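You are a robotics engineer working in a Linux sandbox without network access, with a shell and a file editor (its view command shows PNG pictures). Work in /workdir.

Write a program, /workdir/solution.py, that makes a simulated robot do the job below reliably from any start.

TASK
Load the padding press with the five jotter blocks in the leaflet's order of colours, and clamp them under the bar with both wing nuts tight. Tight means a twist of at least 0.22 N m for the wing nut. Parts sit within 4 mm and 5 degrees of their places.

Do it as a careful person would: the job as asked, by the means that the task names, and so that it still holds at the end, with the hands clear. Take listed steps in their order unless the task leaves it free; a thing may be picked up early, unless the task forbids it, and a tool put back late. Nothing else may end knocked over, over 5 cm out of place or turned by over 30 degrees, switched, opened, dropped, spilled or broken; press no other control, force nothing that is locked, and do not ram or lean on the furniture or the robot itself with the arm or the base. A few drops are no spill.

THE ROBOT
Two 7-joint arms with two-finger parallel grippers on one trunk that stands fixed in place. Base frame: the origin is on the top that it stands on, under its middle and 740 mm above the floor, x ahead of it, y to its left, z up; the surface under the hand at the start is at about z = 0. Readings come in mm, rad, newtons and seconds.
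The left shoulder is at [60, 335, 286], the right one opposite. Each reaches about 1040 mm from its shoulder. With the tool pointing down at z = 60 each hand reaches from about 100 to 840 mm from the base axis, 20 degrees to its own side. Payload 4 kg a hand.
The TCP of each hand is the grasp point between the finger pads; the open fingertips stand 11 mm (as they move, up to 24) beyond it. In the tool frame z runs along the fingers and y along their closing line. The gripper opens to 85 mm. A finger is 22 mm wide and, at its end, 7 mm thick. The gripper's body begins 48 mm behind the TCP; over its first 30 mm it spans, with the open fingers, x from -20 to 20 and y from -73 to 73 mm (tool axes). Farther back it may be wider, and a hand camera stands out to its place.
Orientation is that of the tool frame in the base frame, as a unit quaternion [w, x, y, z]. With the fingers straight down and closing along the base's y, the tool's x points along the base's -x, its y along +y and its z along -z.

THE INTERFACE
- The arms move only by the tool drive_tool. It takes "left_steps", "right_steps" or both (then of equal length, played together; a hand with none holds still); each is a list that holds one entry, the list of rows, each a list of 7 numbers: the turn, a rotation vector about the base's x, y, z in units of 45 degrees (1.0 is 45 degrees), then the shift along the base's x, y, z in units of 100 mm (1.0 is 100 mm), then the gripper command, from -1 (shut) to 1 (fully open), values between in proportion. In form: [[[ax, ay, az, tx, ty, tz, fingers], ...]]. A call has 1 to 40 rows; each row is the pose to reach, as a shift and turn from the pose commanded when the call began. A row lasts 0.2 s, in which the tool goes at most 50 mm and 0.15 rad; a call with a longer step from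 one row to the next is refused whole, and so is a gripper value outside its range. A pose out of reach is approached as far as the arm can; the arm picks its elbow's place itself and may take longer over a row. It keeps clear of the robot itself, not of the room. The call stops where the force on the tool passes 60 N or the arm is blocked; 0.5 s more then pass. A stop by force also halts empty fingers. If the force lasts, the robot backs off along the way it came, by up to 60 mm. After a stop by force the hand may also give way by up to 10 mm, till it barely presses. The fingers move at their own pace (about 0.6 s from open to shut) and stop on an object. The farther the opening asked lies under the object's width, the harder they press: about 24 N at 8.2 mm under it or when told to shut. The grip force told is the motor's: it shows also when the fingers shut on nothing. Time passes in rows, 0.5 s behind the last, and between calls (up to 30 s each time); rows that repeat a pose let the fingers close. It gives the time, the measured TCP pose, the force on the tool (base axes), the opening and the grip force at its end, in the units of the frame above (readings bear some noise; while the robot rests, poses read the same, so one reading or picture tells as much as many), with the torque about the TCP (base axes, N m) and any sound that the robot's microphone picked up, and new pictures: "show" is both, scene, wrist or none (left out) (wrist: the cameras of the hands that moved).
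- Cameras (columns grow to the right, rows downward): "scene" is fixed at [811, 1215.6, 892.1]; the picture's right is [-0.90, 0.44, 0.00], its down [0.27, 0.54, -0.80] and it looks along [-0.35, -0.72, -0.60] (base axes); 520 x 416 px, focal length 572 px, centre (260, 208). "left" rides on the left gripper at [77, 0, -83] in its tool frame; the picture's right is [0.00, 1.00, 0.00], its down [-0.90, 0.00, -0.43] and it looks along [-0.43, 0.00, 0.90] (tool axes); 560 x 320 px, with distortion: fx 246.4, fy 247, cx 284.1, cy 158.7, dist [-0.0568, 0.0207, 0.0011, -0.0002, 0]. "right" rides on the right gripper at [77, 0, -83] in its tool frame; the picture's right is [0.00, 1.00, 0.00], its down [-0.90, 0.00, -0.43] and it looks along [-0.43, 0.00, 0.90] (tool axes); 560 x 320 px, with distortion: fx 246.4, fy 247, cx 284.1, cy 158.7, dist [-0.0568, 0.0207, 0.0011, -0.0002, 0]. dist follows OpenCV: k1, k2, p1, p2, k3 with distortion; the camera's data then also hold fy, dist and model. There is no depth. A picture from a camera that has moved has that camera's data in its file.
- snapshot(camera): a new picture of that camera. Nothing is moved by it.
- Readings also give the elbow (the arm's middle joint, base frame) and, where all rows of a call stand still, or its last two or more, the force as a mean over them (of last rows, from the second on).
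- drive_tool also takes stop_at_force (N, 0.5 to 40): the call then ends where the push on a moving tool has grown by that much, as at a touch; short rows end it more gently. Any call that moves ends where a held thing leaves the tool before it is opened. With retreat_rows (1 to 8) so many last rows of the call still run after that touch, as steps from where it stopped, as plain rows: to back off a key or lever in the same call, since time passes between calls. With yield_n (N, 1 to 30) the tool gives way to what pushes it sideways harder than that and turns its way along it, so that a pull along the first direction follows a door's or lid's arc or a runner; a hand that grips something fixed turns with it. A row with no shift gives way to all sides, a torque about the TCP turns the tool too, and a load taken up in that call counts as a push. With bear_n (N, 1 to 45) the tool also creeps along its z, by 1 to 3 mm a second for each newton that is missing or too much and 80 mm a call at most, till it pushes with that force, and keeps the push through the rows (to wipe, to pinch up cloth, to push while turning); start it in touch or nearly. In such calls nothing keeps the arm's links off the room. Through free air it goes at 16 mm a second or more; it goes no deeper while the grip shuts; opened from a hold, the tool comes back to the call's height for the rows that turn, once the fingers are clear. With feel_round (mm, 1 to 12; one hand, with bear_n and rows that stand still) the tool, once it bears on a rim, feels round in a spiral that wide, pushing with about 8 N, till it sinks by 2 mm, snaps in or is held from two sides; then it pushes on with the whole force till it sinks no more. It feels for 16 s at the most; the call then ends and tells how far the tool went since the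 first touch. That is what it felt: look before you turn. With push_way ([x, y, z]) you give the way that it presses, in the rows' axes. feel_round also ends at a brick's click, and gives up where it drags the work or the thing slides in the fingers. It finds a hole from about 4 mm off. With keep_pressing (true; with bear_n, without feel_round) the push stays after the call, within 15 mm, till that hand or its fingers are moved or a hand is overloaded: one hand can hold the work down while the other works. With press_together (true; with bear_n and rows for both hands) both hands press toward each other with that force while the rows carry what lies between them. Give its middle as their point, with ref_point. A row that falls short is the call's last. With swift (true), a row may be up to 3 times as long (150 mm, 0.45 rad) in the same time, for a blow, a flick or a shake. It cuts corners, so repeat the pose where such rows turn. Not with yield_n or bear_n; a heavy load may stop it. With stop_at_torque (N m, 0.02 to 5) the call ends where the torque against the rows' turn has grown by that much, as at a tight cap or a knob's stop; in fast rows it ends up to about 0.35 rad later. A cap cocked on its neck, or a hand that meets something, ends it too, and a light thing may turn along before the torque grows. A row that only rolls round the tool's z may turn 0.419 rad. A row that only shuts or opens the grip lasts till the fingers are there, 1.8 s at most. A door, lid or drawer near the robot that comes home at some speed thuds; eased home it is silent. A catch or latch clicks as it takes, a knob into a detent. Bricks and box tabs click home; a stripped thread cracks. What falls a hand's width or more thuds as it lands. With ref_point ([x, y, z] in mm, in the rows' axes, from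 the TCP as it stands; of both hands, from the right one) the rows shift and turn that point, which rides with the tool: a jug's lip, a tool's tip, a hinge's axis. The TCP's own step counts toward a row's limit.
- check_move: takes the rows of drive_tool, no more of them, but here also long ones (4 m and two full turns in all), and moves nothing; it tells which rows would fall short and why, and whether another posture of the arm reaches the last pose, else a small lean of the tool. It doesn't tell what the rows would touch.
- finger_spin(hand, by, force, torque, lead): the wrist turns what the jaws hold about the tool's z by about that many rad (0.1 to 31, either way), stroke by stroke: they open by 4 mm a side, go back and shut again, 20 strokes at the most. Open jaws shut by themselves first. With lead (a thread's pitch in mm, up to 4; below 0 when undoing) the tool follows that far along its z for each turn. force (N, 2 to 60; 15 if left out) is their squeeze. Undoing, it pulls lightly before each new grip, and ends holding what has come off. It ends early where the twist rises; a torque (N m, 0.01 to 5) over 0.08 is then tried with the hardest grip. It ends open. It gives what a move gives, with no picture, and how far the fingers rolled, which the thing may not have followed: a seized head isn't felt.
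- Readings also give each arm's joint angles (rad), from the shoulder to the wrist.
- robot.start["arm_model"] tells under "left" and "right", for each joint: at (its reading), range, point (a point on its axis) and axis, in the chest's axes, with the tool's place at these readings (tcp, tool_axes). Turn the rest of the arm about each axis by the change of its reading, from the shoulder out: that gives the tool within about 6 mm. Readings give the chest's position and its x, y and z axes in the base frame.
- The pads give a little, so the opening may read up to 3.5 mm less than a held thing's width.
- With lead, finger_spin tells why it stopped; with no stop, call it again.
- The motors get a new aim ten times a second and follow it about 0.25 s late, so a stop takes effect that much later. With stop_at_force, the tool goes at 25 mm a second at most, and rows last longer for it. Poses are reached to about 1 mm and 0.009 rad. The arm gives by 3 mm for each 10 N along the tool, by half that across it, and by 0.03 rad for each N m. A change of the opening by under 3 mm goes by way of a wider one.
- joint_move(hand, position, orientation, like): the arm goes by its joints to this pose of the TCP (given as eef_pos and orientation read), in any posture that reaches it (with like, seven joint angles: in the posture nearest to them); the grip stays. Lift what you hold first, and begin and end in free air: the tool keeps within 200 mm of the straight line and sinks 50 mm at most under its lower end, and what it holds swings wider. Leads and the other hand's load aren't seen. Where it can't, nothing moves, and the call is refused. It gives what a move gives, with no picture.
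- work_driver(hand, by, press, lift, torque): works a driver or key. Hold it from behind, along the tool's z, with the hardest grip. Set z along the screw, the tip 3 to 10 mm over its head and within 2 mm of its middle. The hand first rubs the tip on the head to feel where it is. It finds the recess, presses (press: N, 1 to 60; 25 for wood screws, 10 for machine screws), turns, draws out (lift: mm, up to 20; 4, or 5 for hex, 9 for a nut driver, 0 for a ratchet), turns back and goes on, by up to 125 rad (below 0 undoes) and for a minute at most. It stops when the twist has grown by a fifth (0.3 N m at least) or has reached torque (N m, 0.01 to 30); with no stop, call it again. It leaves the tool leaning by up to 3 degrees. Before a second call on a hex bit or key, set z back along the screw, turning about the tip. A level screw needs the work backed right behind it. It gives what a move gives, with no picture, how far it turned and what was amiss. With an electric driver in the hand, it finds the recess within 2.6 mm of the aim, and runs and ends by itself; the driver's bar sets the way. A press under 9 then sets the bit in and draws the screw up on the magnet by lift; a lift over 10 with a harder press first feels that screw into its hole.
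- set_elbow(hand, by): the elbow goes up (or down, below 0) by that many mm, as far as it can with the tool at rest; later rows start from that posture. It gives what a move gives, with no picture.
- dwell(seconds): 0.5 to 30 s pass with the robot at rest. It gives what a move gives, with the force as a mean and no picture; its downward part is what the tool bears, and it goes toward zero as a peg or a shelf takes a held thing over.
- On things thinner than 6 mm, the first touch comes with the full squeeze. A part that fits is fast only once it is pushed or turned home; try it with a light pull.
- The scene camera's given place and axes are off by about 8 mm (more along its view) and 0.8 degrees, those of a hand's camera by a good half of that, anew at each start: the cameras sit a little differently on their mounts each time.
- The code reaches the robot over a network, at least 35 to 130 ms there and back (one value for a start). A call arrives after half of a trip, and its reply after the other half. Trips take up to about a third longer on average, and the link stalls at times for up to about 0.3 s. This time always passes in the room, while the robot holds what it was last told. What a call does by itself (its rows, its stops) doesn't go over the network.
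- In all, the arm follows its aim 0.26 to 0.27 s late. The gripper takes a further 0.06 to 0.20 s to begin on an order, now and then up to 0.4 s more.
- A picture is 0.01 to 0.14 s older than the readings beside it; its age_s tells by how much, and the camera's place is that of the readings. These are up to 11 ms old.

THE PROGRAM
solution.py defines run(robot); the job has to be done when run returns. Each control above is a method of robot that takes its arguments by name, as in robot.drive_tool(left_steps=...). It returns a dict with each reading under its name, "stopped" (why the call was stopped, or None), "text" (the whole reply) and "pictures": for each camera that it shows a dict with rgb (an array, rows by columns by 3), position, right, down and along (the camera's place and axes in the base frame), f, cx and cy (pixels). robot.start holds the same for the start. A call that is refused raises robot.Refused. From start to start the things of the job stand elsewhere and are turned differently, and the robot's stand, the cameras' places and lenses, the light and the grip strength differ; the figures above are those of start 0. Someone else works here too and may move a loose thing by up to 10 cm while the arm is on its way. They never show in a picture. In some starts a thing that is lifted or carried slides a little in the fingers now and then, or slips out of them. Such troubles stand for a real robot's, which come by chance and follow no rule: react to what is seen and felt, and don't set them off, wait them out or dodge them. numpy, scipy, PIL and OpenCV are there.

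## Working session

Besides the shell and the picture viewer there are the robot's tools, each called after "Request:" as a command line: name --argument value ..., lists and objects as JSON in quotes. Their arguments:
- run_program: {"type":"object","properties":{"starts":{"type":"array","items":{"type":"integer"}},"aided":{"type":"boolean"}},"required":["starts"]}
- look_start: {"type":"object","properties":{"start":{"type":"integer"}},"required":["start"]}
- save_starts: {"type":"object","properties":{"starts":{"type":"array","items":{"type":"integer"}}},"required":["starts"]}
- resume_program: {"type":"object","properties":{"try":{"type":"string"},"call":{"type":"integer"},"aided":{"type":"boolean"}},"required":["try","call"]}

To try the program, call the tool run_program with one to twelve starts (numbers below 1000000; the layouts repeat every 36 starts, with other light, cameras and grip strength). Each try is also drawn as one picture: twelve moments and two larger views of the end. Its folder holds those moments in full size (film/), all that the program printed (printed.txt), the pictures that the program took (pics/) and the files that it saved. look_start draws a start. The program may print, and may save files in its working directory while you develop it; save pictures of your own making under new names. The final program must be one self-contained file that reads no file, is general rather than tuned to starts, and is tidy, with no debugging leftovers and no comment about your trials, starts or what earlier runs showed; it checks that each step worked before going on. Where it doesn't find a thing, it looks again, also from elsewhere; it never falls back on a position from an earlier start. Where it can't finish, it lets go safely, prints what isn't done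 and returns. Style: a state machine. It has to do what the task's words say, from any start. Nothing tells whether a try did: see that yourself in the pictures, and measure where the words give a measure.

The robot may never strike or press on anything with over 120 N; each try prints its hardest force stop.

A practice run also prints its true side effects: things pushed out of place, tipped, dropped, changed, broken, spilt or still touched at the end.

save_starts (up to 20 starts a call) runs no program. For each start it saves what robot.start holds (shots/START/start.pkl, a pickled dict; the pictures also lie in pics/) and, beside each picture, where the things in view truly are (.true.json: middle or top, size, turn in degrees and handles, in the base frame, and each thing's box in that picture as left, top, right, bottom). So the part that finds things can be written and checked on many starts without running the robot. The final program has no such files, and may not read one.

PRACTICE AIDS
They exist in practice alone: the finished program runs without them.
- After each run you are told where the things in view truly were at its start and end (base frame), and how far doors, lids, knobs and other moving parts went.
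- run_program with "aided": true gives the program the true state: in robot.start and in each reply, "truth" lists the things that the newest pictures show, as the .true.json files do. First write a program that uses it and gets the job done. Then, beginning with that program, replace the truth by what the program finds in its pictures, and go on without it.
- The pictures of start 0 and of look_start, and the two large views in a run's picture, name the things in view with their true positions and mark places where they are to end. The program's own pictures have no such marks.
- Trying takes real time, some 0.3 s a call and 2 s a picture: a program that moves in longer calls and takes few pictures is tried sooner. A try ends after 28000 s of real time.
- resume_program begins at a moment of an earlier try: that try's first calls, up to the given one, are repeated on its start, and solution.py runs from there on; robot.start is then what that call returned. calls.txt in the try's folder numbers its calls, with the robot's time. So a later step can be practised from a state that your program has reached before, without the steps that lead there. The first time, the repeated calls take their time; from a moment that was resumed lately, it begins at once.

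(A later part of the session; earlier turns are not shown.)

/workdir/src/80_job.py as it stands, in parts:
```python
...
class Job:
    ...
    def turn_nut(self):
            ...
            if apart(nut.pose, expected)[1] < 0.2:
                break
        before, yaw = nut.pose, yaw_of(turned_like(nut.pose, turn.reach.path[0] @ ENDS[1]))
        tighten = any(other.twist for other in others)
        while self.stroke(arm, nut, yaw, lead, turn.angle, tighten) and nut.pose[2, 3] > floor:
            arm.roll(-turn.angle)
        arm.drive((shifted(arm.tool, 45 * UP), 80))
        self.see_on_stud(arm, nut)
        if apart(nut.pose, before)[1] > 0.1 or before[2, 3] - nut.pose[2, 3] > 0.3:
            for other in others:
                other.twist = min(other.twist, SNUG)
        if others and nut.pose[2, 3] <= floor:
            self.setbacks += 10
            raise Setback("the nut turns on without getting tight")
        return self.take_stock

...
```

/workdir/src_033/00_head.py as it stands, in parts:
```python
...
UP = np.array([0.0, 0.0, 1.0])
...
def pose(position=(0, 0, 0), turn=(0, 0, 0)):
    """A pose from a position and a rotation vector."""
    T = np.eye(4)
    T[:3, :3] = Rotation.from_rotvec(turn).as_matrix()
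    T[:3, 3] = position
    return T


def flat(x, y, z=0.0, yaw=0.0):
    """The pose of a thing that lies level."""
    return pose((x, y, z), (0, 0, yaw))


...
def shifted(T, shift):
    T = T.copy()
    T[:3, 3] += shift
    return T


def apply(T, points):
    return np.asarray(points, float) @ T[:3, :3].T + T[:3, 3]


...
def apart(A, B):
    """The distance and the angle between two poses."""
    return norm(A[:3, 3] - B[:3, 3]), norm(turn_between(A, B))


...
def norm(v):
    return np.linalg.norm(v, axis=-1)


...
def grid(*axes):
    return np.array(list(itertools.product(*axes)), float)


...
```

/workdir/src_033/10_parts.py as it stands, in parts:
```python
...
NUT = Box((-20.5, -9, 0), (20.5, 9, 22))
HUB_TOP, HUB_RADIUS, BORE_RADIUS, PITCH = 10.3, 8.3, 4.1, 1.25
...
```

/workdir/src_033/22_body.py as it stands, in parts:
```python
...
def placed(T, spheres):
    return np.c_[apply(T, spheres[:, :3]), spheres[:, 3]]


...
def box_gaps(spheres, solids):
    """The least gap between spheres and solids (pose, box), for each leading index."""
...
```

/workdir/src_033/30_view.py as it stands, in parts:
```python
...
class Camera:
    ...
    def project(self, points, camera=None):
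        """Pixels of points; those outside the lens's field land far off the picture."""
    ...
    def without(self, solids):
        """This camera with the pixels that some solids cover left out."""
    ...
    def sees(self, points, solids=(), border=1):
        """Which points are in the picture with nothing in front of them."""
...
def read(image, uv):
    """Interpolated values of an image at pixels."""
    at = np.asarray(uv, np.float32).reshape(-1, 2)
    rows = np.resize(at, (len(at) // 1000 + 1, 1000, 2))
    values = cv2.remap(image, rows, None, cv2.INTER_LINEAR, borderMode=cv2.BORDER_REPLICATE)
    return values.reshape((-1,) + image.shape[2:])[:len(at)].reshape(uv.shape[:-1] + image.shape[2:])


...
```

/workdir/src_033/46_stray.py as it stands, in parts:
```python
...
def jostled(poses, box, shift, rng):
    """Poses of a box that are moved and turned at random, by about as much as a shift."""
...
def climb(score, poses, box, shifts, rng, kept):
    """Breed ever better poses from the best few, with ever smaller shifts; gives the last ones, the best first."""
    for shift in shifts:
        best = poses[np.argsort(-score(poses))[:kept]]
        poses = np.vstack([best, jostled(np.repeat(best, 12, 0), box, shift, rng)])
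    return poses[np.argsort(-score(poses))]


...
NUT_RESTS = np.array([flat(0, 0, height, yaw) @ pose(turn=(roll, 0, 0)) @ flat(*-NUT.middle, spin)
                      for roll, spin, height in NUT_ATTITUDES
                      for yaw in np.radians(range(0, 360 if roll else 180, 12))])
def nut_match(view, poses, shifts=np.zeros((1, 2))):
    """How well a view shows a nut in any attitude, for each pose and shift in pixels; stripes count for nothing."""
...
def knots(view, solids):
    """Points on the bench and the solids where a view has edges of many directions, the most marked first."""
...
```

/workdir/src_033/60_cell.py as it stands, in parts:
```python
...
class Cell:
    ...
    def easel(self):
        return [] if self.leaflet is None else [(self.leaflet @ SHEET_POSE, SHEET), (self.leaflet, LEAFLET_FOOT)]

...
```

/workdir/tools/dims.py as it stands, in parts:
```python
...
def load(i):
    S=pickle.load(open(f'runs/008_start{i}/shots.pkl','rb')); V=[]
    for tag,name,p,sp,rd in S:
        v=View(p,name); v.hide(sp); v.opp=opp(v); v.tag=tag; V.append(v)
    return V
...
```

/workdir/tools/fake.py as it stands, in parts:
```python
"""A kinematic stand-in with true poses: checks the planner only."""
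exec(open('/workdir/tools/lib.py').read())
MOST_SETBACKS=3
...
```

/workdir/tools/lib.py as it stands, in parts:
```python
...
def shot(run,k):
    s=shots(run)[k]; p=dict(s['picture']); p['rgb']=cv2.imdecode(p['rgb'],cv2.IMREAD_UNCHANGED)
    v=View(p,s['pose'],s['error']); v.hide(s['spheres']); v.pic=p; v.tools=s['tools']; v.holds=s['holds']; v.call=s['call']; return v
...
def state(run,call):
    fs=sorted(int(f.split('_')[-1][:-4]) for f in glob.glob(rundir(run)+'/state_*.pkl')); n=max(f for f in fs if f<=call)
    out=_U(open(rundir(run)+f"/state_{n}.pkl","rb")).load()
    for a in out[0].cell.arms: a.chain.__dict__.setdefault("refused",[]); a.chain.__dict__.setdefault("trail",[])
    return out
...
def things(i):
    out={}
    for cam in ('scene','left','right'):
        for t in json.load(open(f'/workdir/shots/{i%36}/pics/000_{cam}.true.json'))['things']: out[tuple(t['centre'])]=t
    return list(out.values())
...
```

```bash
cd /workdir; grep -E "STROKE|on stud" runs/034_start37/log.txt | cut -c1-330
```

```text
on stud [0.4 -0.0 0.0 | 0.0 0.0 19.2] 0.79 0.46
on stud [-0.6 0.0 0.0 | 0.0 0.0 -0.8] 0.78 0.51
STROKE 80.0 h 114.90 done 0.78 twist 0.20 lead 0.00/0.9 w 17.4 [0.41 0.43] 0.43:0.05 0.48:0.30 0.52:0.39 0.54:0.38 0.57:0.29 0.59:0.40 0.62:0.28 0.66:0.31 0.69:0.36 0.72:0.30 0.75:0.43
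on stud [-0.0 0.0 0.0 | 0.0 0.0 30.8] 0.75 0.43
on stud [0.6 0.0 0.0 | 0.0 0.0 -1.7] 0.75 0.35
STROKE 80.0 h 114.83 done 0.85 twist 0.42 lead 0.50/3.1 w 17.5 [] 0.00:0.13 0.05:0.35 0.08:0.40 0.10:0.36 0.13:0.38 0.15:0.43 0.17:0.47 0.20:0.41 0.22:0.51 0.24:0.43 0.26:0.46 0.28:0.40 0.30:0.46 0.32:0.46 0.34:0.41 0.36:0.47 0.38:0.44 0.40:0.44 0.42:0.49 0.44:0.44 0.46:0.41 0.48:0.44 0.50:0.47 0.52:0.45 0.54:0.42 0.56:0.49 0.58
on stud [-0.2 -0.2 0.0 | 0.0 0.0 3.3] 0.76 0.40
on stud [-0.6 -0.1 0.0 | 0.0 0.0 -8.3] 0.75 0.52
STROKE -80.0 h 114.79 done 0.56 twist 0.42 lead 0.00/3.1 w 17.9 [] 0.30:-0.05 0.38:0.03 0.44:0.14 0.50:0.16 0.55:0.44 0.56:0.55 held 0.47
on stud [0.1 0.2 0.0 | 0.0 0.0 31.7] 0.78 0.42
on stud [0.0 -0.2 0.0 | 0.0 0.0 -0.0] 0.75 0.43
STROKE 80.0 h 114.73 done 0.55 twist 0.42 lead 0.00/2.9 w 17.7 [] 0.31:-0.05 0.37:0.06 0.43:0.17 0.48:0.27 0.52:0.34 0.55:0.57 held 0.40
on stud [-0.4 -0.9 0.0 | 0.0 0.0 31.0] 0.76 0.31
```

```bash
cd /workdir && export OMP_NUM_THREADS=1 OPENBLAS_NUM_THREADS=1; python3 - <<'EOF'
def sub(f, a, b):
    f = 'src/' + f; s = open(f).read(); assert s.count(a) == 1, (f, a, s.count(a)); open(f, 'w').write(s.replace(a, b))
sub('80_job.py', "if apart(nut.pose, before)[1] > 0.1 or before[2, 3] - nut.pose[2, 3] > 0.3:", "if before[2, 3] - nut.pose[2, 3] > 0.1 / (2 * np.pi) * PITCH:")
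EOF
cat > /tmp/g2.py <<'EOF'
exec(open('/workdir/tools/lib.py').read())
note = lambda *a: None
data = pickle.load(open('/tmp/nutviews.pkl', 'rb'))
def grain_of(v, soft, blur, chroma):
    L = np.log(v.rgb + 20); chans = [(cv2.GaussianBlur(np.log(v.tones[..., 0] + 20), (0, 0), blur), 1.0)]
    if chroma: chans += [(cv2.GaussianBlur(x, (0, 0), 1.1), chroma) for x in (L[..., 0] - L[..., 1], (L[..., 0] + L[..., 1]) / 2 - L[..., 2])]
    a = b = e = 0
    for im, w in chans:
        gy, gx = np.gradient(im * w); a = a + gx * gx - gy * gy; b = b + 2 * gx * gy; e = e + gx * gx + gy * gy
    return (np.dstack([a, b]) / (e + soft ** 2)[..., None]).astype(np.float32)
steps = grid(*[np.arange(-10, 10.1, 2)] * 2, [0])
def cands(view, solids, rng):
    guesses = []
    for point in pts:
        poses = flat(*point - 9 * UP) @ NUT_RESTS
        scores = nut_match(view, poses, view.project(point + steps) - view.project(point))
        rest, step = np.unravel_index(scores.argmax(), scores.shape); T = shifted(poses[rest], steps[step])
        if box_gaps(placed(T, np.array([[*NUT.middle, 3]])), solids) > 0: guesses.append((scores.max(), T))
    out = []
    for _, T in sorted(guesses, key=first)[-3:]:
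        score = lambda ps: nut_match(view, ps)[:, 0] - 0.004 * ((ps[:, 2] - T[2]) @ np.r_[NUT.middle, 1]) ** 2
        best = climb(score, jostled(np.repeat(T[None], 200, 0), NUT, 1.5, rng), NUT, (1.5, 1.1, 0.8, 0.5, 0.3), rng, 8)[0]
        out.append((score(best[None])[0], best))
    return out
V = [(0.03, 0.8, 0), (0.018, 0.8, 0), (0.018, 0.6, 0), (0.025, 0.6, 0), (0.02, 0.7, 2.5), (0.01, 0.8, 0)]
res = []
for run, k, s, T in data:
    job, _ = state(run, s); c = job.cell; view = shot(run, k).without(c.easel()); solids = c.things(job.part)
    pts = knots(view, solids)[:10]; row = []
    mid = apply(T, NUT.middle); seen = view.sees(mid[None], solids, 10)[0] and norm(mid - view.eye) < 380
    for var in V:
        view.__dict__['grain'] = grain_of(view, *var); found = cands(view, solids, np.random.default_rng(0))
        pos = max([m for m, B in found if norm(apply(B, NUT.middle) - mid) < 14] + [0]); neg = max([m for m, B in found if norm(apply(B, NUT.middle) - mid) > 25] + [0])
        row.append((pos if seen else np.nan, neg))
    res.append(row); pickle.dump((V, np.array(res)), open('/tmp/g2.pkl', 'wb'))
print('done')
EOF
nohup python3 /tmp/g2.py > /tmp/g2.out 2>&1 &
sleep 420; cat /tmp/g2.out; python3 - <<'EOF'
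import pickle, numpy as np
np.set_printoptions(precision=2, suppress=True)
V, R = pickle.load(open('/tmp/g2.pkl', 'rb')); print(R.shape)
for i, v in enumerate(V):
    p, n = R[:, i, 0], R[:, i, 1]; p = p[~np.isnan(p)]
    print(v, len(p), 'pos', np.percentile(p, [5, 10, 25, 50]), 'neg', np.percentile(n, [50, 75, 90, 97, 100]), 'auc %.3f' % (p[:, None] > n).mean())
EOF
```

```text
done
(86, 6, 2)
(0.03, 0.8, 0) 60 pos [0.41 0.47 0.52 0.58] neg [0.31 0.34 0.38 0.4  0.45] auc 0.976
(0.018, 0.8, 0) 60 pos [0.43 0.46 0.54 0.61] neg [0.36 0.39 0.42 0.47 0.48] auc 0.973
(0.018, 0.6, 0) 60 pos [0.43 0.47 0.55 0.62] neg [0.35 0.38 0.43 0.45 0.48] auc 0.974
(0.025, 0.6, 0) 60 pos [0.41 0.44 0.54 0.6 ] neg [0.33 0.36 0.4  0.42 0.45] auc 0.977
(0.02, 0.7, 2.5) 60 pos [0.48 0.53 0.57 0.63] neg [0.36 0.42 0.5  0.58 0.62] auc 0.972
(0.01, 0.8, 0) 60 pos [0.47 0.48 0.53 0.63] neg [0.4  0.44 0.49 0.51 0.55] auc 0.959
```

```bash
cd /workdir; ls; cat tools/build.sh; cat tools/final.sh; cat tools/brief.sh; wc -l src/*.py
```

```text
__pycache__
exp
old
pics
runs
shots
solution.py
src
src_018
src_029
src_031
src_032
src_033
start0
tools
view
#!/bin/bash
# usage: build.sh [experiment file]
cd /workdir; cat src/*.py $1 > solution.py; python3 -m py_compile solution.py && wc -l solution.py
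#!/bin/bash
# builds the program without the debugging lines; usage: final.sh [target]
cd /workdir; cat src/*.py | grep -v '# dbg' | python3 -c "
import re, sys
s = re.sub(r'\n+(# -{20,})', r'\n\n\n\1', sys.stdin.read())
s = re.sub(r'\n{4,}', '\n\n\n', s)
sys.stdout.write(s.rstrip() + '\n')" > ${1:-solution.py}; python3 -m py_compile ${1:-solution.py} && wc -l ${1:-solution.py}
#!/bin/bash
grep -v '^  #\|^known\|take_stock\|== back_off\|== plan_fetch\|== approach\|== pick\|== check_slab\|^refined\|^in hand\|^lowered' /workdir/runs/$1/log.txt | sed 's/\([0-9]\.[0-9][0-9]\)[0-9]*/\1/g; s/^TRUTH.*in press/TRUTH/' | cut -c1-${2:-130}
   102 src/00_head.py
    84 src/10_parts.py
    88 src/20_chain.py
   162 src/22_body.py
   156 src/30_view.py
    82 src/35_fit.py
    99 src/40_find.py
    30 src/42_slab.py
    80 src/44_nut.py
   174 src/46_stray.py
   213 src/50_arm.py
   345 src/60_cell.py
   179 src/70_plan.py
   527 src/80_job.py
  2321 total
```

```bash
cd /workdir; tools/build.sh exp/debug.py; rm -rf src_035; cp -r src src_035; cat src/80_job.py
```

```text
2390 solution.py


# ---------------------------------------------------------------- the state machine

MOST_SETBACKS, MOST_STEPS = 40, 600


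class Job:
    """Each state does one step, checks it and returns the next state."""

    def __init__(self, robot):
        self.cell = Cell(robot)
        self.part = None        # the part in hand or next to fetch
        self.choices = None     # the arms and grasps that can fit it
        self.plan = None        # how it is to be picked
        self.surveyed = False
        self.shaken = False     # whether something may have struck the stack
        self.setbacks = 0

    def run(self, state):
        for _ in range(MOST_STEPS):
            checkpoint(self, state)  # dbg
            try:
                state = state()
            except Setback as setback:
                print(f"Setback: {setback}.")
                note('SETBACK', setback)  # dbg
                self.setbacks += 1
                state = self.back_off
            if state is None:
                return
            if self.setbacks >= MOST_SETBACKS:
                break
        self.give_up()

    def take_stock(self):
        """Choose the next step from what is known."""
        cell = self.cell
        if cell.press is None:
            return self.locate_press
        if not cell.slabs:
            return self.read_leaflet
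        if any(arm.press is None for arm in cell.arms):
            return self.calibrate
        if any(arm.held for arm in cell.arms):
            return self.put_down
        if not self.surveyed:
            return self.survey
        waiting = [part for part in cell.parts if not part.fitted]
        started = [nut for nut in cell.nuts if nut.fitted]
        if not any(part.astray for part in waiting):
            if self.shaken:
                return self.check_stack
            if any(nut.pose[2, 3] > BAR_TOP + 1.5 and not nut.twist for nut in started):
                return self.turn_nut
        if not waiting:
            return self.turn_nut if any(nut.twist < TIGHT for nut in started) else self.finish
        # A part that has gone astray is fetched first; then the slabs in their order, then the nuts.
        self.part = min(waiting, key=lambda part: (not part.astray, isinstance(part, Nut) and 1 + (part.pose is None)))
        return self.search if self.part.pose is None else self.plan_fetch

    def back_off(self):
        """Lift the hand that was at work, if it is low."""
        arm = self.cell.busy
        if arm:
            if not arm.held and arm.opening < 1:
                arm.grip(min(arm.width + 12 if arm.width > 25 else NUT_GAPE, 85))
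            if arm.tool[2, 3] < 190:
                path = way_up(arm.tool)
                arm.drive((path[1], 40), (path[-1], 80))
        return self.take_stock

    # ---- getting to know the bench

    def locate_press(self):
        cell = self.cell
        views = [cell.scene()] + [arm.look() for arm in cell.arms]
        for arm in cell.arms:
            arm.drive((shifted(arm.tool, max(380 - arm.tool[2, 3], 0) * UP), 150))
        senses = [-np.sign(arm.joints[6]) for arm in cell.arms]
        for _ in range(3):
            cell.press = find_press(views)
            if cell.press is not None:
                return self.take_stock
            for arm, sense in zip(cell.arms, senses):
                q = np.r_[arm.joints[:6], np.clip(arm.joints[6] + 1.6 * sense, -2.9, 2.9)]
                arm.follow([q], arm.chain.tool_at(q))
                views.append(arm.look())
            views.append(cell.scene())
        raise Setback("the press is not to be seen")

    def read_leaflet(self):
        cell, steps, views = self.cell, {}, []
        guess, _ = find_leaflet(cell.scene(), cell.press)

        def gain(camera):
            icons = apply(guess, on_sheet(np.array(STEP_ICONS)))
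            around = apply(guess, on_sheet(grid(range(-240, 241, 80), (20, 150, 290))))
            wanted = np.array([1 if step in steps else 3 for step in range(len(icons))])
            facing = np.minimum(unit(camera.eye - icons) @ (guess @ SHEET_POSE)[:3, 2], 0.8)
            return (camera.sees(icons, border=15) * wanted * facing).sum() * (1 + camera.sees(around).mean())

        for _ in range(6):
            aims = [(apply(guess, on_sheet([(x, 170)]))[0], distance, yaw_of(guess) + np.radians(yaw), lean)
                    for x in (-90, 0, 90) for distance in (370, 470)
                    for yaw in range(0, 181, 30) for lean in (0, -0.25, -0.5)]
            view = cell.look_around(aims, gain, views)
            views.append(view)
            leaflet, score = find_leaflet(view, cell.press)
            found = read_steps(view, leaflet) if score > 1.0 else {}
            note('leaflet', rel(cell.press, leaflet), '%.2f' % score, found)  # dbg
            if found:
                guess = cell.leaflet = leaflet
                steps.update(found)
            if len(set(steps.values())) == len(STEP_ICONS):
                order = [steps[step] for step in sorted(steps)]
                print("The leaflet's order:", ", ".join(order))
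                cell.slabs = [Slab(f"{colour} block", Box(BLOCK.low, BLOCK.high, colour), level, GUIDE_TOP)
                              for level, colour in enumerate(order)] + [Slab("bar", BAR, len(order), STUD_TOP)]
                return self.take_stock
        cell.press = None
        raise Setback("the leaflet cannot be read")

    def calibrate(self):
        """Find how an arm's camera sits on its mount, and the press exactly, from views all round it."""
        cell = self.cell
        arm = min((arm for arm in cell.arms if arm.press is None), key=lambda arm: arm is not cell.busy)
        middle, corners = apply(cell.press, (0, 10, 50)), apply(cell.press, np.vstack([box.corners() for box in PRESS]))
        quarters = np.arange(4) * np.pi / 2 + cell.rng.uniform(-0.2, 0.2)
        views, sense = [], np.sign(arm.joints[6] * arm.chain.signs[6])
        for quarter in yaw_of(arm.tool) + np.pi + sense * quarters:
            aims = [(middle, distance, quarter + turn, lean) for turn in (0, -0.35, 0.35, -0.7, 0.7)
                    for distance in (240, 290, 340) for lean in (0, 0.25, -0.2)]

            def gain(camera):
                alike = max([(camera.pose[:3, 0] @ view.pose[:3, 0]) for view in views] + [0])
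                return camera.sees(corners).mean() * (1 - 0.5 * alike) - norm(camera.eye - middle) / 1000

            views.append(cell.look_around(aims, gain, arms=[arm]))
        rough = sketch_press(views) if arm.other.press is None else None
        press, change, share, count = fit_press(views, cell.press if rough is None else rough)
        note('calib', arm.name, rel(np.eye(4), press), rel(np.eye(4), change), '%.2f' % share, count)  # dbg
        if share < 0.65 or count < 400:
            cell.press = cell.press if rough is None else rough
            raise Setback(f"the {arm.name} camera's views of the press do not agree")
        cell.press = arm.press = press
        arm.mount = arm.mount @ change
        for view in views:
            view.error = 0.008
            cell.notice(view)
        return self.take_stock

    def survey(self):
        """Find all parts before anything is moved."""
        cell = self.cell
        cell.notice_slabs(cell.scene())
        for _ in range(10):
            if all(part.pose is not None for part in cell.parts):
                break
            cell.notice(cell.look_for_parts())
        self.surveyed = True
        return self.take_stock

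    def search(self):
        """Look for a missing part from ever new sides, till two views agree on how it lies."""
        cell, part = self.cell, self.part
        self.shaken |= isinstance(part, Slab)
        if part.last is not None:
            cell.promise *= 0.3
            cell.expect(part.last, 110, 3.0)
            cell.expect(part.last, 500, 0.1)
        cell.notice_slabs(cell.scene())
        views, guess = [], None
        while part.pose is None:
            if len(views) == 12:
                cell.decoys.clear()
                self.setbacks += 7
                raise Setback(f"the {part.name} is not to be found")
            follow = guess is not None and cell.on_bench(guess) and len(views) % 4
            view = cell.look_at(part, guess, views[-3:]) if follow else cell.look_for_parts(views[-3:])
            part.astray &= len(views) < 8    # from then on, one view of it lying flat will do
            cell.notice(view)
            if isinstance(part, Nut):
                cell.notice_on_stud(view, part)
            views.append(view.without(cell.easel()))
            guess, sure = part.locate(views[-3:], part.box, cell.things(part), cell.rng)
            if sure and not part.fitted:
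                part.found_at(guess)
                note('found', rel(np.eye(4), part.pose), part.astray)  # dbg
        return self.take_stock

    # ---- fetching a part

    def plan_fetch(self):
        """Plan a grasp that can fit the part, or else one that can move it to a better spot."""
        cell, part = self.cell, self.part
        self.choices = fitters(cell, part)
        if not self.choices:
            self.setbacks += 10
            raise Setback(f"no arm can bring the {part.name} to its place")
        self.plan = None if part.astray else plan_pick(part, part.pose, self.choices, 8)
        detour = cheapest(self.choices)[0] + DETOUR
        if not self.plan or self.plan.cost > detour:
            others = [(detour + cost, arm, grasp) for cost, grasp in part.grasps(part.pose) for arm in cell.arms]
            self.plan = cheapest([self.plan, plan_pick(part, part.pose, others, 8)])
        if self.plan:
            note('plan', part.name, self.plan.key[0].name, *self.plan.key[1], self.plan.key[2], '%.1f' % self.plan.cost, self.plan.opening)  # dbg
            return self.approach
        return self.drag

    def drag(self):
        """Draw a slab that no grasp reaches into the open, with the fingertips on its top."""
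        part = self.part
        part.failed = set()
        self.setbacks += 2
        reach = isinstance(part, Slab) and plan_drag(self.cell, part)
        if not reach:
            part.lose(part.pose)
            raise Setback(f"no grasp reaches the {part.name}")
        arm, (end, start) = reach.arm, reach.path[3:5]
        note('drag', arm.name, rel(self.cell.press, start), rel(self.cell.press, end))  # dbg
        arm.grip(DRAG_GAPE)
        arm.travel(reach)
        part.lose(end)
        arm.move(shifted(start, 12 * UP))
        arm.lower((shifted(start, -6 * UP), 8))
        if arm.tool[2, 3] < start[2, 3] + 6:
            arm.drive((shifted(arm.tool, (end - start)[:3, 3]), 30), bear_n=5, push_way=[0, 0, -1])
        return self.back_off

    def approach(self):
        """Hover over the part and see where it really is."""
        cell, part, plan = self.cell, self.part, self.plan
        arm, expected = plan.reach.arm, part.pose
        arm.grip(plan.opening)
        part.failed.add(arm)
        arm.travel(plan.reach)
        part.failed.remove(arm)
        if part.astray:
            return self.pick
        view = arm.look()
        T = part.sighted(view, cell.clutter(view, cell.fitted()))
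        if T is None:
            part.failed.add(plan.key)
            cell.decoys.append(expected)
            part.lose(expected)
            cell.notice(view)
            raise Setback(f"the {part.name} is not where it was seen")
        part.seen_at(T, 0.0)
        cell.notice(view)
        part.seen_at(turned_like(T, expected), 2.0)
        distance, angle = apart(part.pose, expected)
        note('hover', rel(expected, part.pose))  # dbg
        space = arm.space(hand_spheres(plan.opening), part)
        if distance > 12 or angle > 0.2 or not arm.reach(way_up(part.pose @ plan.tool), space, 0, 5):
            return self.plan_fetch
        return self.pick

    def pick(self):
        cell, part, plan = self.cell, self.part, self.plan
        arm, T, astray = plan.reach.arm, part.pose, part.astray
        part.failed.add(plan.key)
        part.lose(T)
        arm.move(way_up(T @ plan.tool)[1], 120)
        T = T if astray else part.refined(arm.look(), T, cell.things())
        if T is None:
            raise Setback(f"the {part.name} does not lie as it did a moment ago")
        path = way_up(T @ plan.tool, astray)
        up = unit(path[1][:3, 3] - path[0][:3, 3])
        arm.move(shifted(path[0], (22 + 8 * astray) * up), 100, 1.5)
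        arm.lower((shifted(path[0], 4 * up), 25), (path[0], 10), force=5)
        if apart(arm.tool, path[0])[0] > 3:
            raise Setback(f"the fingers do not get down beside the {part.name}")
        hold = inverse(arm.tool) @ T
        arm.grip(0)
        least, most = part.spans(plan.key[1])
        if not least - 3.5 < arm.width < most + 3.5:
            arm.grip(plan.opening)
            raise Setback(f"the fingers did not close on the {part.name}")
        hold[1, 3] -= apply(hold, part.handle)[1]
        arm.held, arm.hold, arm.span = part, hold, min(arm.width, part.width)
        part.astray, part.failed = False, set()
        if not arm.drive((path[1], 60), (path[-1], 120)):
            raise Setback(f"the {part.name} does not come up freely")
        if all(choice[1:] != plan.key[:2] for choice in self.choices):
            return self.put_down
        return self.seat_slab if isinstance(part, Slab) else self.start_nut

    def put_down(self):
        """Lay the held part on a free spot, to be picked up afresh."""
        cell = self.cell
        arm = next(arm for arm in cell.arms if arm.held)
        part = arm.held
        arm.hold = part.in_hand(arm)
        reach, spot = plan_put_down(arm, self.choices)
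        note('put down at', rel(np.eye(4), spot))  # dbg
        arm.travel(reach)
        arm.hold = part.in_hand(arm)
        path = way_up(spot @ inverse(arm.hold))
        arm.move(path[1], 100)
        arm.lower((shifted(path[0], 5 * UP), 25), (shifted(path[0], -6 * UP), 6))
        if arm.tool[2, 3] > path[0][2, 3] + 8:
            raise Setback(f"something is in the way of the {part.name}")
        arm.let_go(arm.width + GAPE)
        part.seen_at(spot, 5.0)
        if tilt_of(spot) > 0.1:
            part.lose(spot)
        arm.drive((path[1], 60), (path[-1], 120))
        return self.take_stock

    # ---- loading the press

    def seat_slab(self):
        slab, arm = self.part, self.plan.reach.arm
        plan = plan_seat(arm, slab, arm.hold)
        if not plan:
            return self.put_down
        _, reach, seat = plan
        arm.travel(reach)

        def at(height, aside=(0, 0)):
            return seat @ pose((*aside, height - seat[2, 3])) @ inverse(arm.hold)

        arm.hold = slab.in_hand(arm)
        space = arm.space(hand_spheres(slab.width + 9), slab)
        if not arm.reach([at(seat[2, 3]), at(slab.entry), at(HOVER)], space, 0, 5):
            return self.put_down
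        for aside in ((0, 0), (0, 0), (0.8, 0), (-0.8, 0), (0, 0.8), (0, -0.8), (1.6, 0), (-1.6, 0)):
            arm.move(at(slab.entry + 7, aside), 80)
            arm.hold = slab.in_hand(arm)
            arm.move(at(slab.entry + 3, aside), 30, 0.4)
            arm.lower((at(slab.entry - 4, aside), 4), (at(seat[2, 3] + 4, aside), 50), (at(seat[2, 3] - 3, aside), 4))
            note('lowered', rel(arm.press, arm.tool @ arm.hold))  # dbg
            if (arm.tool @ arm.hold)[2, 3] < seat[2, 3] + 2.5:
                arm.let_go(slab.width + 9)
                slab.pose = seat
                arm.drive((shifted(arm.tool, 20 * UP), 50), (at(HOVER + 20), 100))
                return self.check_slab
        arm.move(at(HOVER), 80)
        raise Setback(f"the {slab.name} does not go into the press")

    def check_slab(self):
        self.see_seated(self.part, self.plan.reach.arm.look())
        return self.take_stock

    def check_stack(self):
        """See that the uppermost slab in the press has stayed in its place."""
        for slab in [slab for slab in self.cell.slabs if slab.fitted][-1:]:
            self.see_seated(slab, self.cell.look_at(slab, slab.pose))
        self.shaken = False
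        return self.take_stock

    def see_seated(self, slab, view):
        spread = (3, 3, 1, 0.02, 0.02, 0.05)
        T, _, share, _ = fit([view], [slab.box], slab.pose, spread, self.cell.things(slab), (5,) + FINE)
        distance, angle = apart(T, slab.pose)
        note('RESULT', slab.name, rel(self.cell.press, T), '%.1f %.2f' % (distance, share), '%.2f' % shows_colour(view, T, slab.box))  # dbg
        if share < 0.5 or distance > 3.5 or angle > 0.07 or shows_colour(view, T, slab.box) < 0.5:
            slab.lose(slab.pose)
            raise Setback(f"the {slab.name} does not sit right")
        slab.fitted = True

    # ---- clamping

    def start_nut(self):
        """Set the held nut on a stud and turn it till its thread holds."""
        cell, nut, arm = self.cell, self.part, self.plan.reach.arm
        yaws = np.radians(range(0, 360, 30))
        turns = {stud: plan_turn(arm, nut, stud, THREAD_TOP, yaws, 4.7) for stud in cell.free_studs()}
        turn = cheapest(turns.values())
        if not turn:
            return self.put_down
        stud = next(stud for stud in turns if turns[stud] is turn)
        arm.travel(turn.reach)
        start = turn.reach.path[0] @ inverse(nut.tool_for(Grasp()))
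        arm.hold = turned_like(arm.hold, inverse(nut.tool_for(Grasp())))

        def at(height, aside):
            return start @ pose((aside, 0, height - start[2, 3])) @ inverse(arm.hold)

        for aside in (0, 1.2, -1.2):
            arm.move(at(STUD_TOP + 11, aside), 50, 0.4)
            arm.lower((at(STUD_TOP + 3, aside), 5), (at(THREAD_TOP - 4, aside), 3))
            touch = (arm.tool @ arm.hold)[2, 3]
            if touch > THREAD_TOP + 1.5:
                arm.play([(np.zeros(3), np.zeros(3))] * 2, bear_n=6, feel_round=3)
            felt = (arm.tool @ arm.hold)[2, 3]  # dbg
            arm.roll(turn.angle, step=0.16, bear_n=5)
            low = arm.tool
            arm.drive((shifted(low, 6 * UP), 3), stop_at_force=8)
            note('engage', '%.1f %.1f %.1f %.1f' % (touch, felt, (low @ arm.hold)[2, 3], (arm.tool @ arm.hold)[2, 3]), arm.reading('ft_force'))  # dbg
            if arm.tool[2, 3] < low[2, 3] + 2.5 and (low @ arm.hold)[2, 3] < STUD_TOP:
                height = min((arm.tool @ arm.hold)[2, 3], THREAD_TOP)
                nut.pose = flat(*apply(arm.press, (stud, 0, height)), yaw_of(arm.tool) + np.pi)
                nut.stud, nut.fitted, nut.twist = stud, True, 0.0
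                arm.let_go(NUT_GAPE)
                arm.drive((shifted(arm.tool, 45 * UP), 80))
                return self.take_stock
            arm.drive((shifted(arm.tool, 8 * UP), 30))
            arm.roll(-turn.angle)
        arm.drive((shifted(arm.tool, 40 * UP), 80))
        raise Setback("the nut does not catch the thread")

    def turn_nut(self):
        """Turn the slacker nut; the bar stays level, as neither is tightened before both are down."""
        cell = self.cell
        started = [nut for nut in cell.nuts if nut.fitted]
        nut = min(started, key=lambda nut: (nut.twist, -nut.pose[2, 3]))
        others = [other for other in started if other is not nut]
        floor = BAR_TOP - 5 if others else BAR_TOP + 1
        arms = cell.arms
        for _ in range(2):
            plan, expected = plan_stroke(cell, nut, arms), nut.pose
            if not plan:
                self.setbacks += 10
                raise Setback("no arm can turn the nut")
            _, turn, lead = plan
            arms = arm, = [turn.reach.arm]
            arm.grip(NUT_GAPE)
            arm.travel(turn.reach)
            self.see_on_stud(arm, nut)
            if apart(nut.pose, expected)[1] < 0.2:
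                break
        before, yaw = nut.pose, yaw_of(turned_like(nut.pose, turn.reach.path[0] @ ENDS[1]))
        tighten = any(other.twist for other in others)
        while self.stroke(arm, nut, yaw, lead, turn.angle, tighten) and nut.pose[2, 3] > floor:
            arm.roll(-turn.angle)
        arm.drive((shifted(arm.tool, 45 * UP), 80))
        self.see_on_stud(arm, nut)
        if before[2, 3] - nut.pose[2, 3] > 0.1 / (2 * np.pi) * PITCH:
            for other in others:
                other.twist = min(other.twist, SNUG)
        if others and nut.pose[2, 3] <= floor:
            self.setbacks += 10
            raise Setback("the nut turns on without getting tight")
        return self.take_stock

    def see_on_stud(self, arm, nut):
        """See how far a nut on its stud is turned."""
        T, hub, _ = fit_nut([arm.look()], nut.pose, (3, 3, 0))
        note('on stud', rel(nut.pose, T), '%.2f %.2f' % (hub, _))  # dbg
        if hub < 0.4:
            nut.lose(nut.pose)
            raise Setback("the nut is gone from its stud")
        turn = wrap(yaw_of(T) - yaw_of(nut.pose), np.pi)
        nut.pose = nut.pose @ flat(0, 0, turn / (2 * np.pi) * PITCH, turn)

    @staticmethod
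    def stroke(arm, nut, yaw, lead, angle, tighten):
        """Grip a nut, turn it down and let go; tells whether it ran freely for half a turn.

        It is snug once it twice stops the moving hand, and tight once it holds the resting one.
        """
        height, stops = nut.pose[2, 3], []
        arm.move(over_stud(arm, nut.stud, height, yaw - lead), 60, 0.7)
        nearly_down = nut.twist or height < BAR_TOP + 1.3
        idle = arm.twist(5) if tighten and nearly_down else None
        arm.grip(0)
        if abs(arm.width - nut.width) > 3.5 + 8 * lead:
            raise Setback("the fingers did not close on the nut's hub")
        start = yaw_of(arm.tool)

        def turn(by, **options):
            arm.roll(by, by / (2 * np.pi) * PITCH, **options)
            return (start - yaw_of(arm.tool) + 1) % (2 * np.pi) - 1

        done = turn(0.3 - lead) if nut.twist and lead < 0.3 else 0.0
        while not nut.twist and done < angle - 0.15 and len(stops) < 6:
            done = turn(angle - done, step=0.08 if nearly_down else 0.25, stop_at_torque=SNUG)
            if "torque" not in (arm.cell.readings["stopped"] or ""):
                break
            nut.twist = SNUG if stops and done - stops[-1] < 0.15 else 0.0
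            stops.append(done)
        trace = []  # dbg
        for _ in range(60):
            if nut.twist != SNUG or idle is None or done > angle - 0.1:
                break
            borne = arm.reading("moment")[2] - idle
            trace.append('%.2f:%.2f' % (done, borne))  # dbg
            if borne > TIGHT and arm.twist(4) - idle > TIGHT:
                nut.twist = TIGHT
                trace.append('held %.2f' % (arm.twist(4) - idle))  # dbg
            else:
                done = turn(0.02 + 0.13 * np.clip(TIGHT - borne, 0, TIGHT))
        nut.pose = flat(*nut.pose[:2, 3], height - done / (2 * np.pi) * PITCH, yaw - done)
        note('STROKE', nut.stud, 'h %.2f done %.2f twist %.2f lead %.2f/%.1f w %.1f' % (nut.pose[2, 3], done, nut.twist, lead, angle, arm.width), np.array(stops), *trace)  # dbg
        arm.grip(NUT_GAPE)
        return not stops and not nut.twist and done > np.pi - 0.15

    # ---- ending

    def clear_hands(self):
        for arm in self.cell.arms:
            try:
                if arm.tool[2, 3] < 260:
                    arm.drive((shifted(arm.tool, (260 - arm.tool[2, 3]) * UP), 100))
            except Setback as setback:
                print(f"The {arm.name} hand is not lifted: {setback}.")

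    def finish(self):
        if not all(nut.clamps() for nut in self.cell.nuts):
            return self.give_up()
        self.clear_hands()
        print(f"Done: the blocks are clamped under the bar, and both nuts resist {TIGHT} N m.")

    def give_up(self):
        """Lay down what is held, lift the hands and tell what is left."""
        cell = self.cell
        for arm in cell.arms:
            ways_to_let_go = (self.put_down,
                              lambda: arm.lower((shifted(arm.tool, -arm.tool[2, 3] * UP), 100)),
                              lambda: arm.let_go(85))
            for step in ways_to_let_go:
                try:
                    if arm.held:
                        step()
                except Setback as setback:
                    print(f"Setback: {setback}.")
        self.clear_hands()
        undone = [f"the {part.name} is not in its place" for part in cell.parts if not part.fitted]
        undone += ["a wing nut is not tight on the bar" for nut in cell.nuts if nut.fitted and not nut.clamps()]
        print("Not done:", "; ".join(undone if cell.slabs else ["nothing is loaded"]) + ".")


def run(robot):
    job = Job(robot)
    job.run(job.take_stock)
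```

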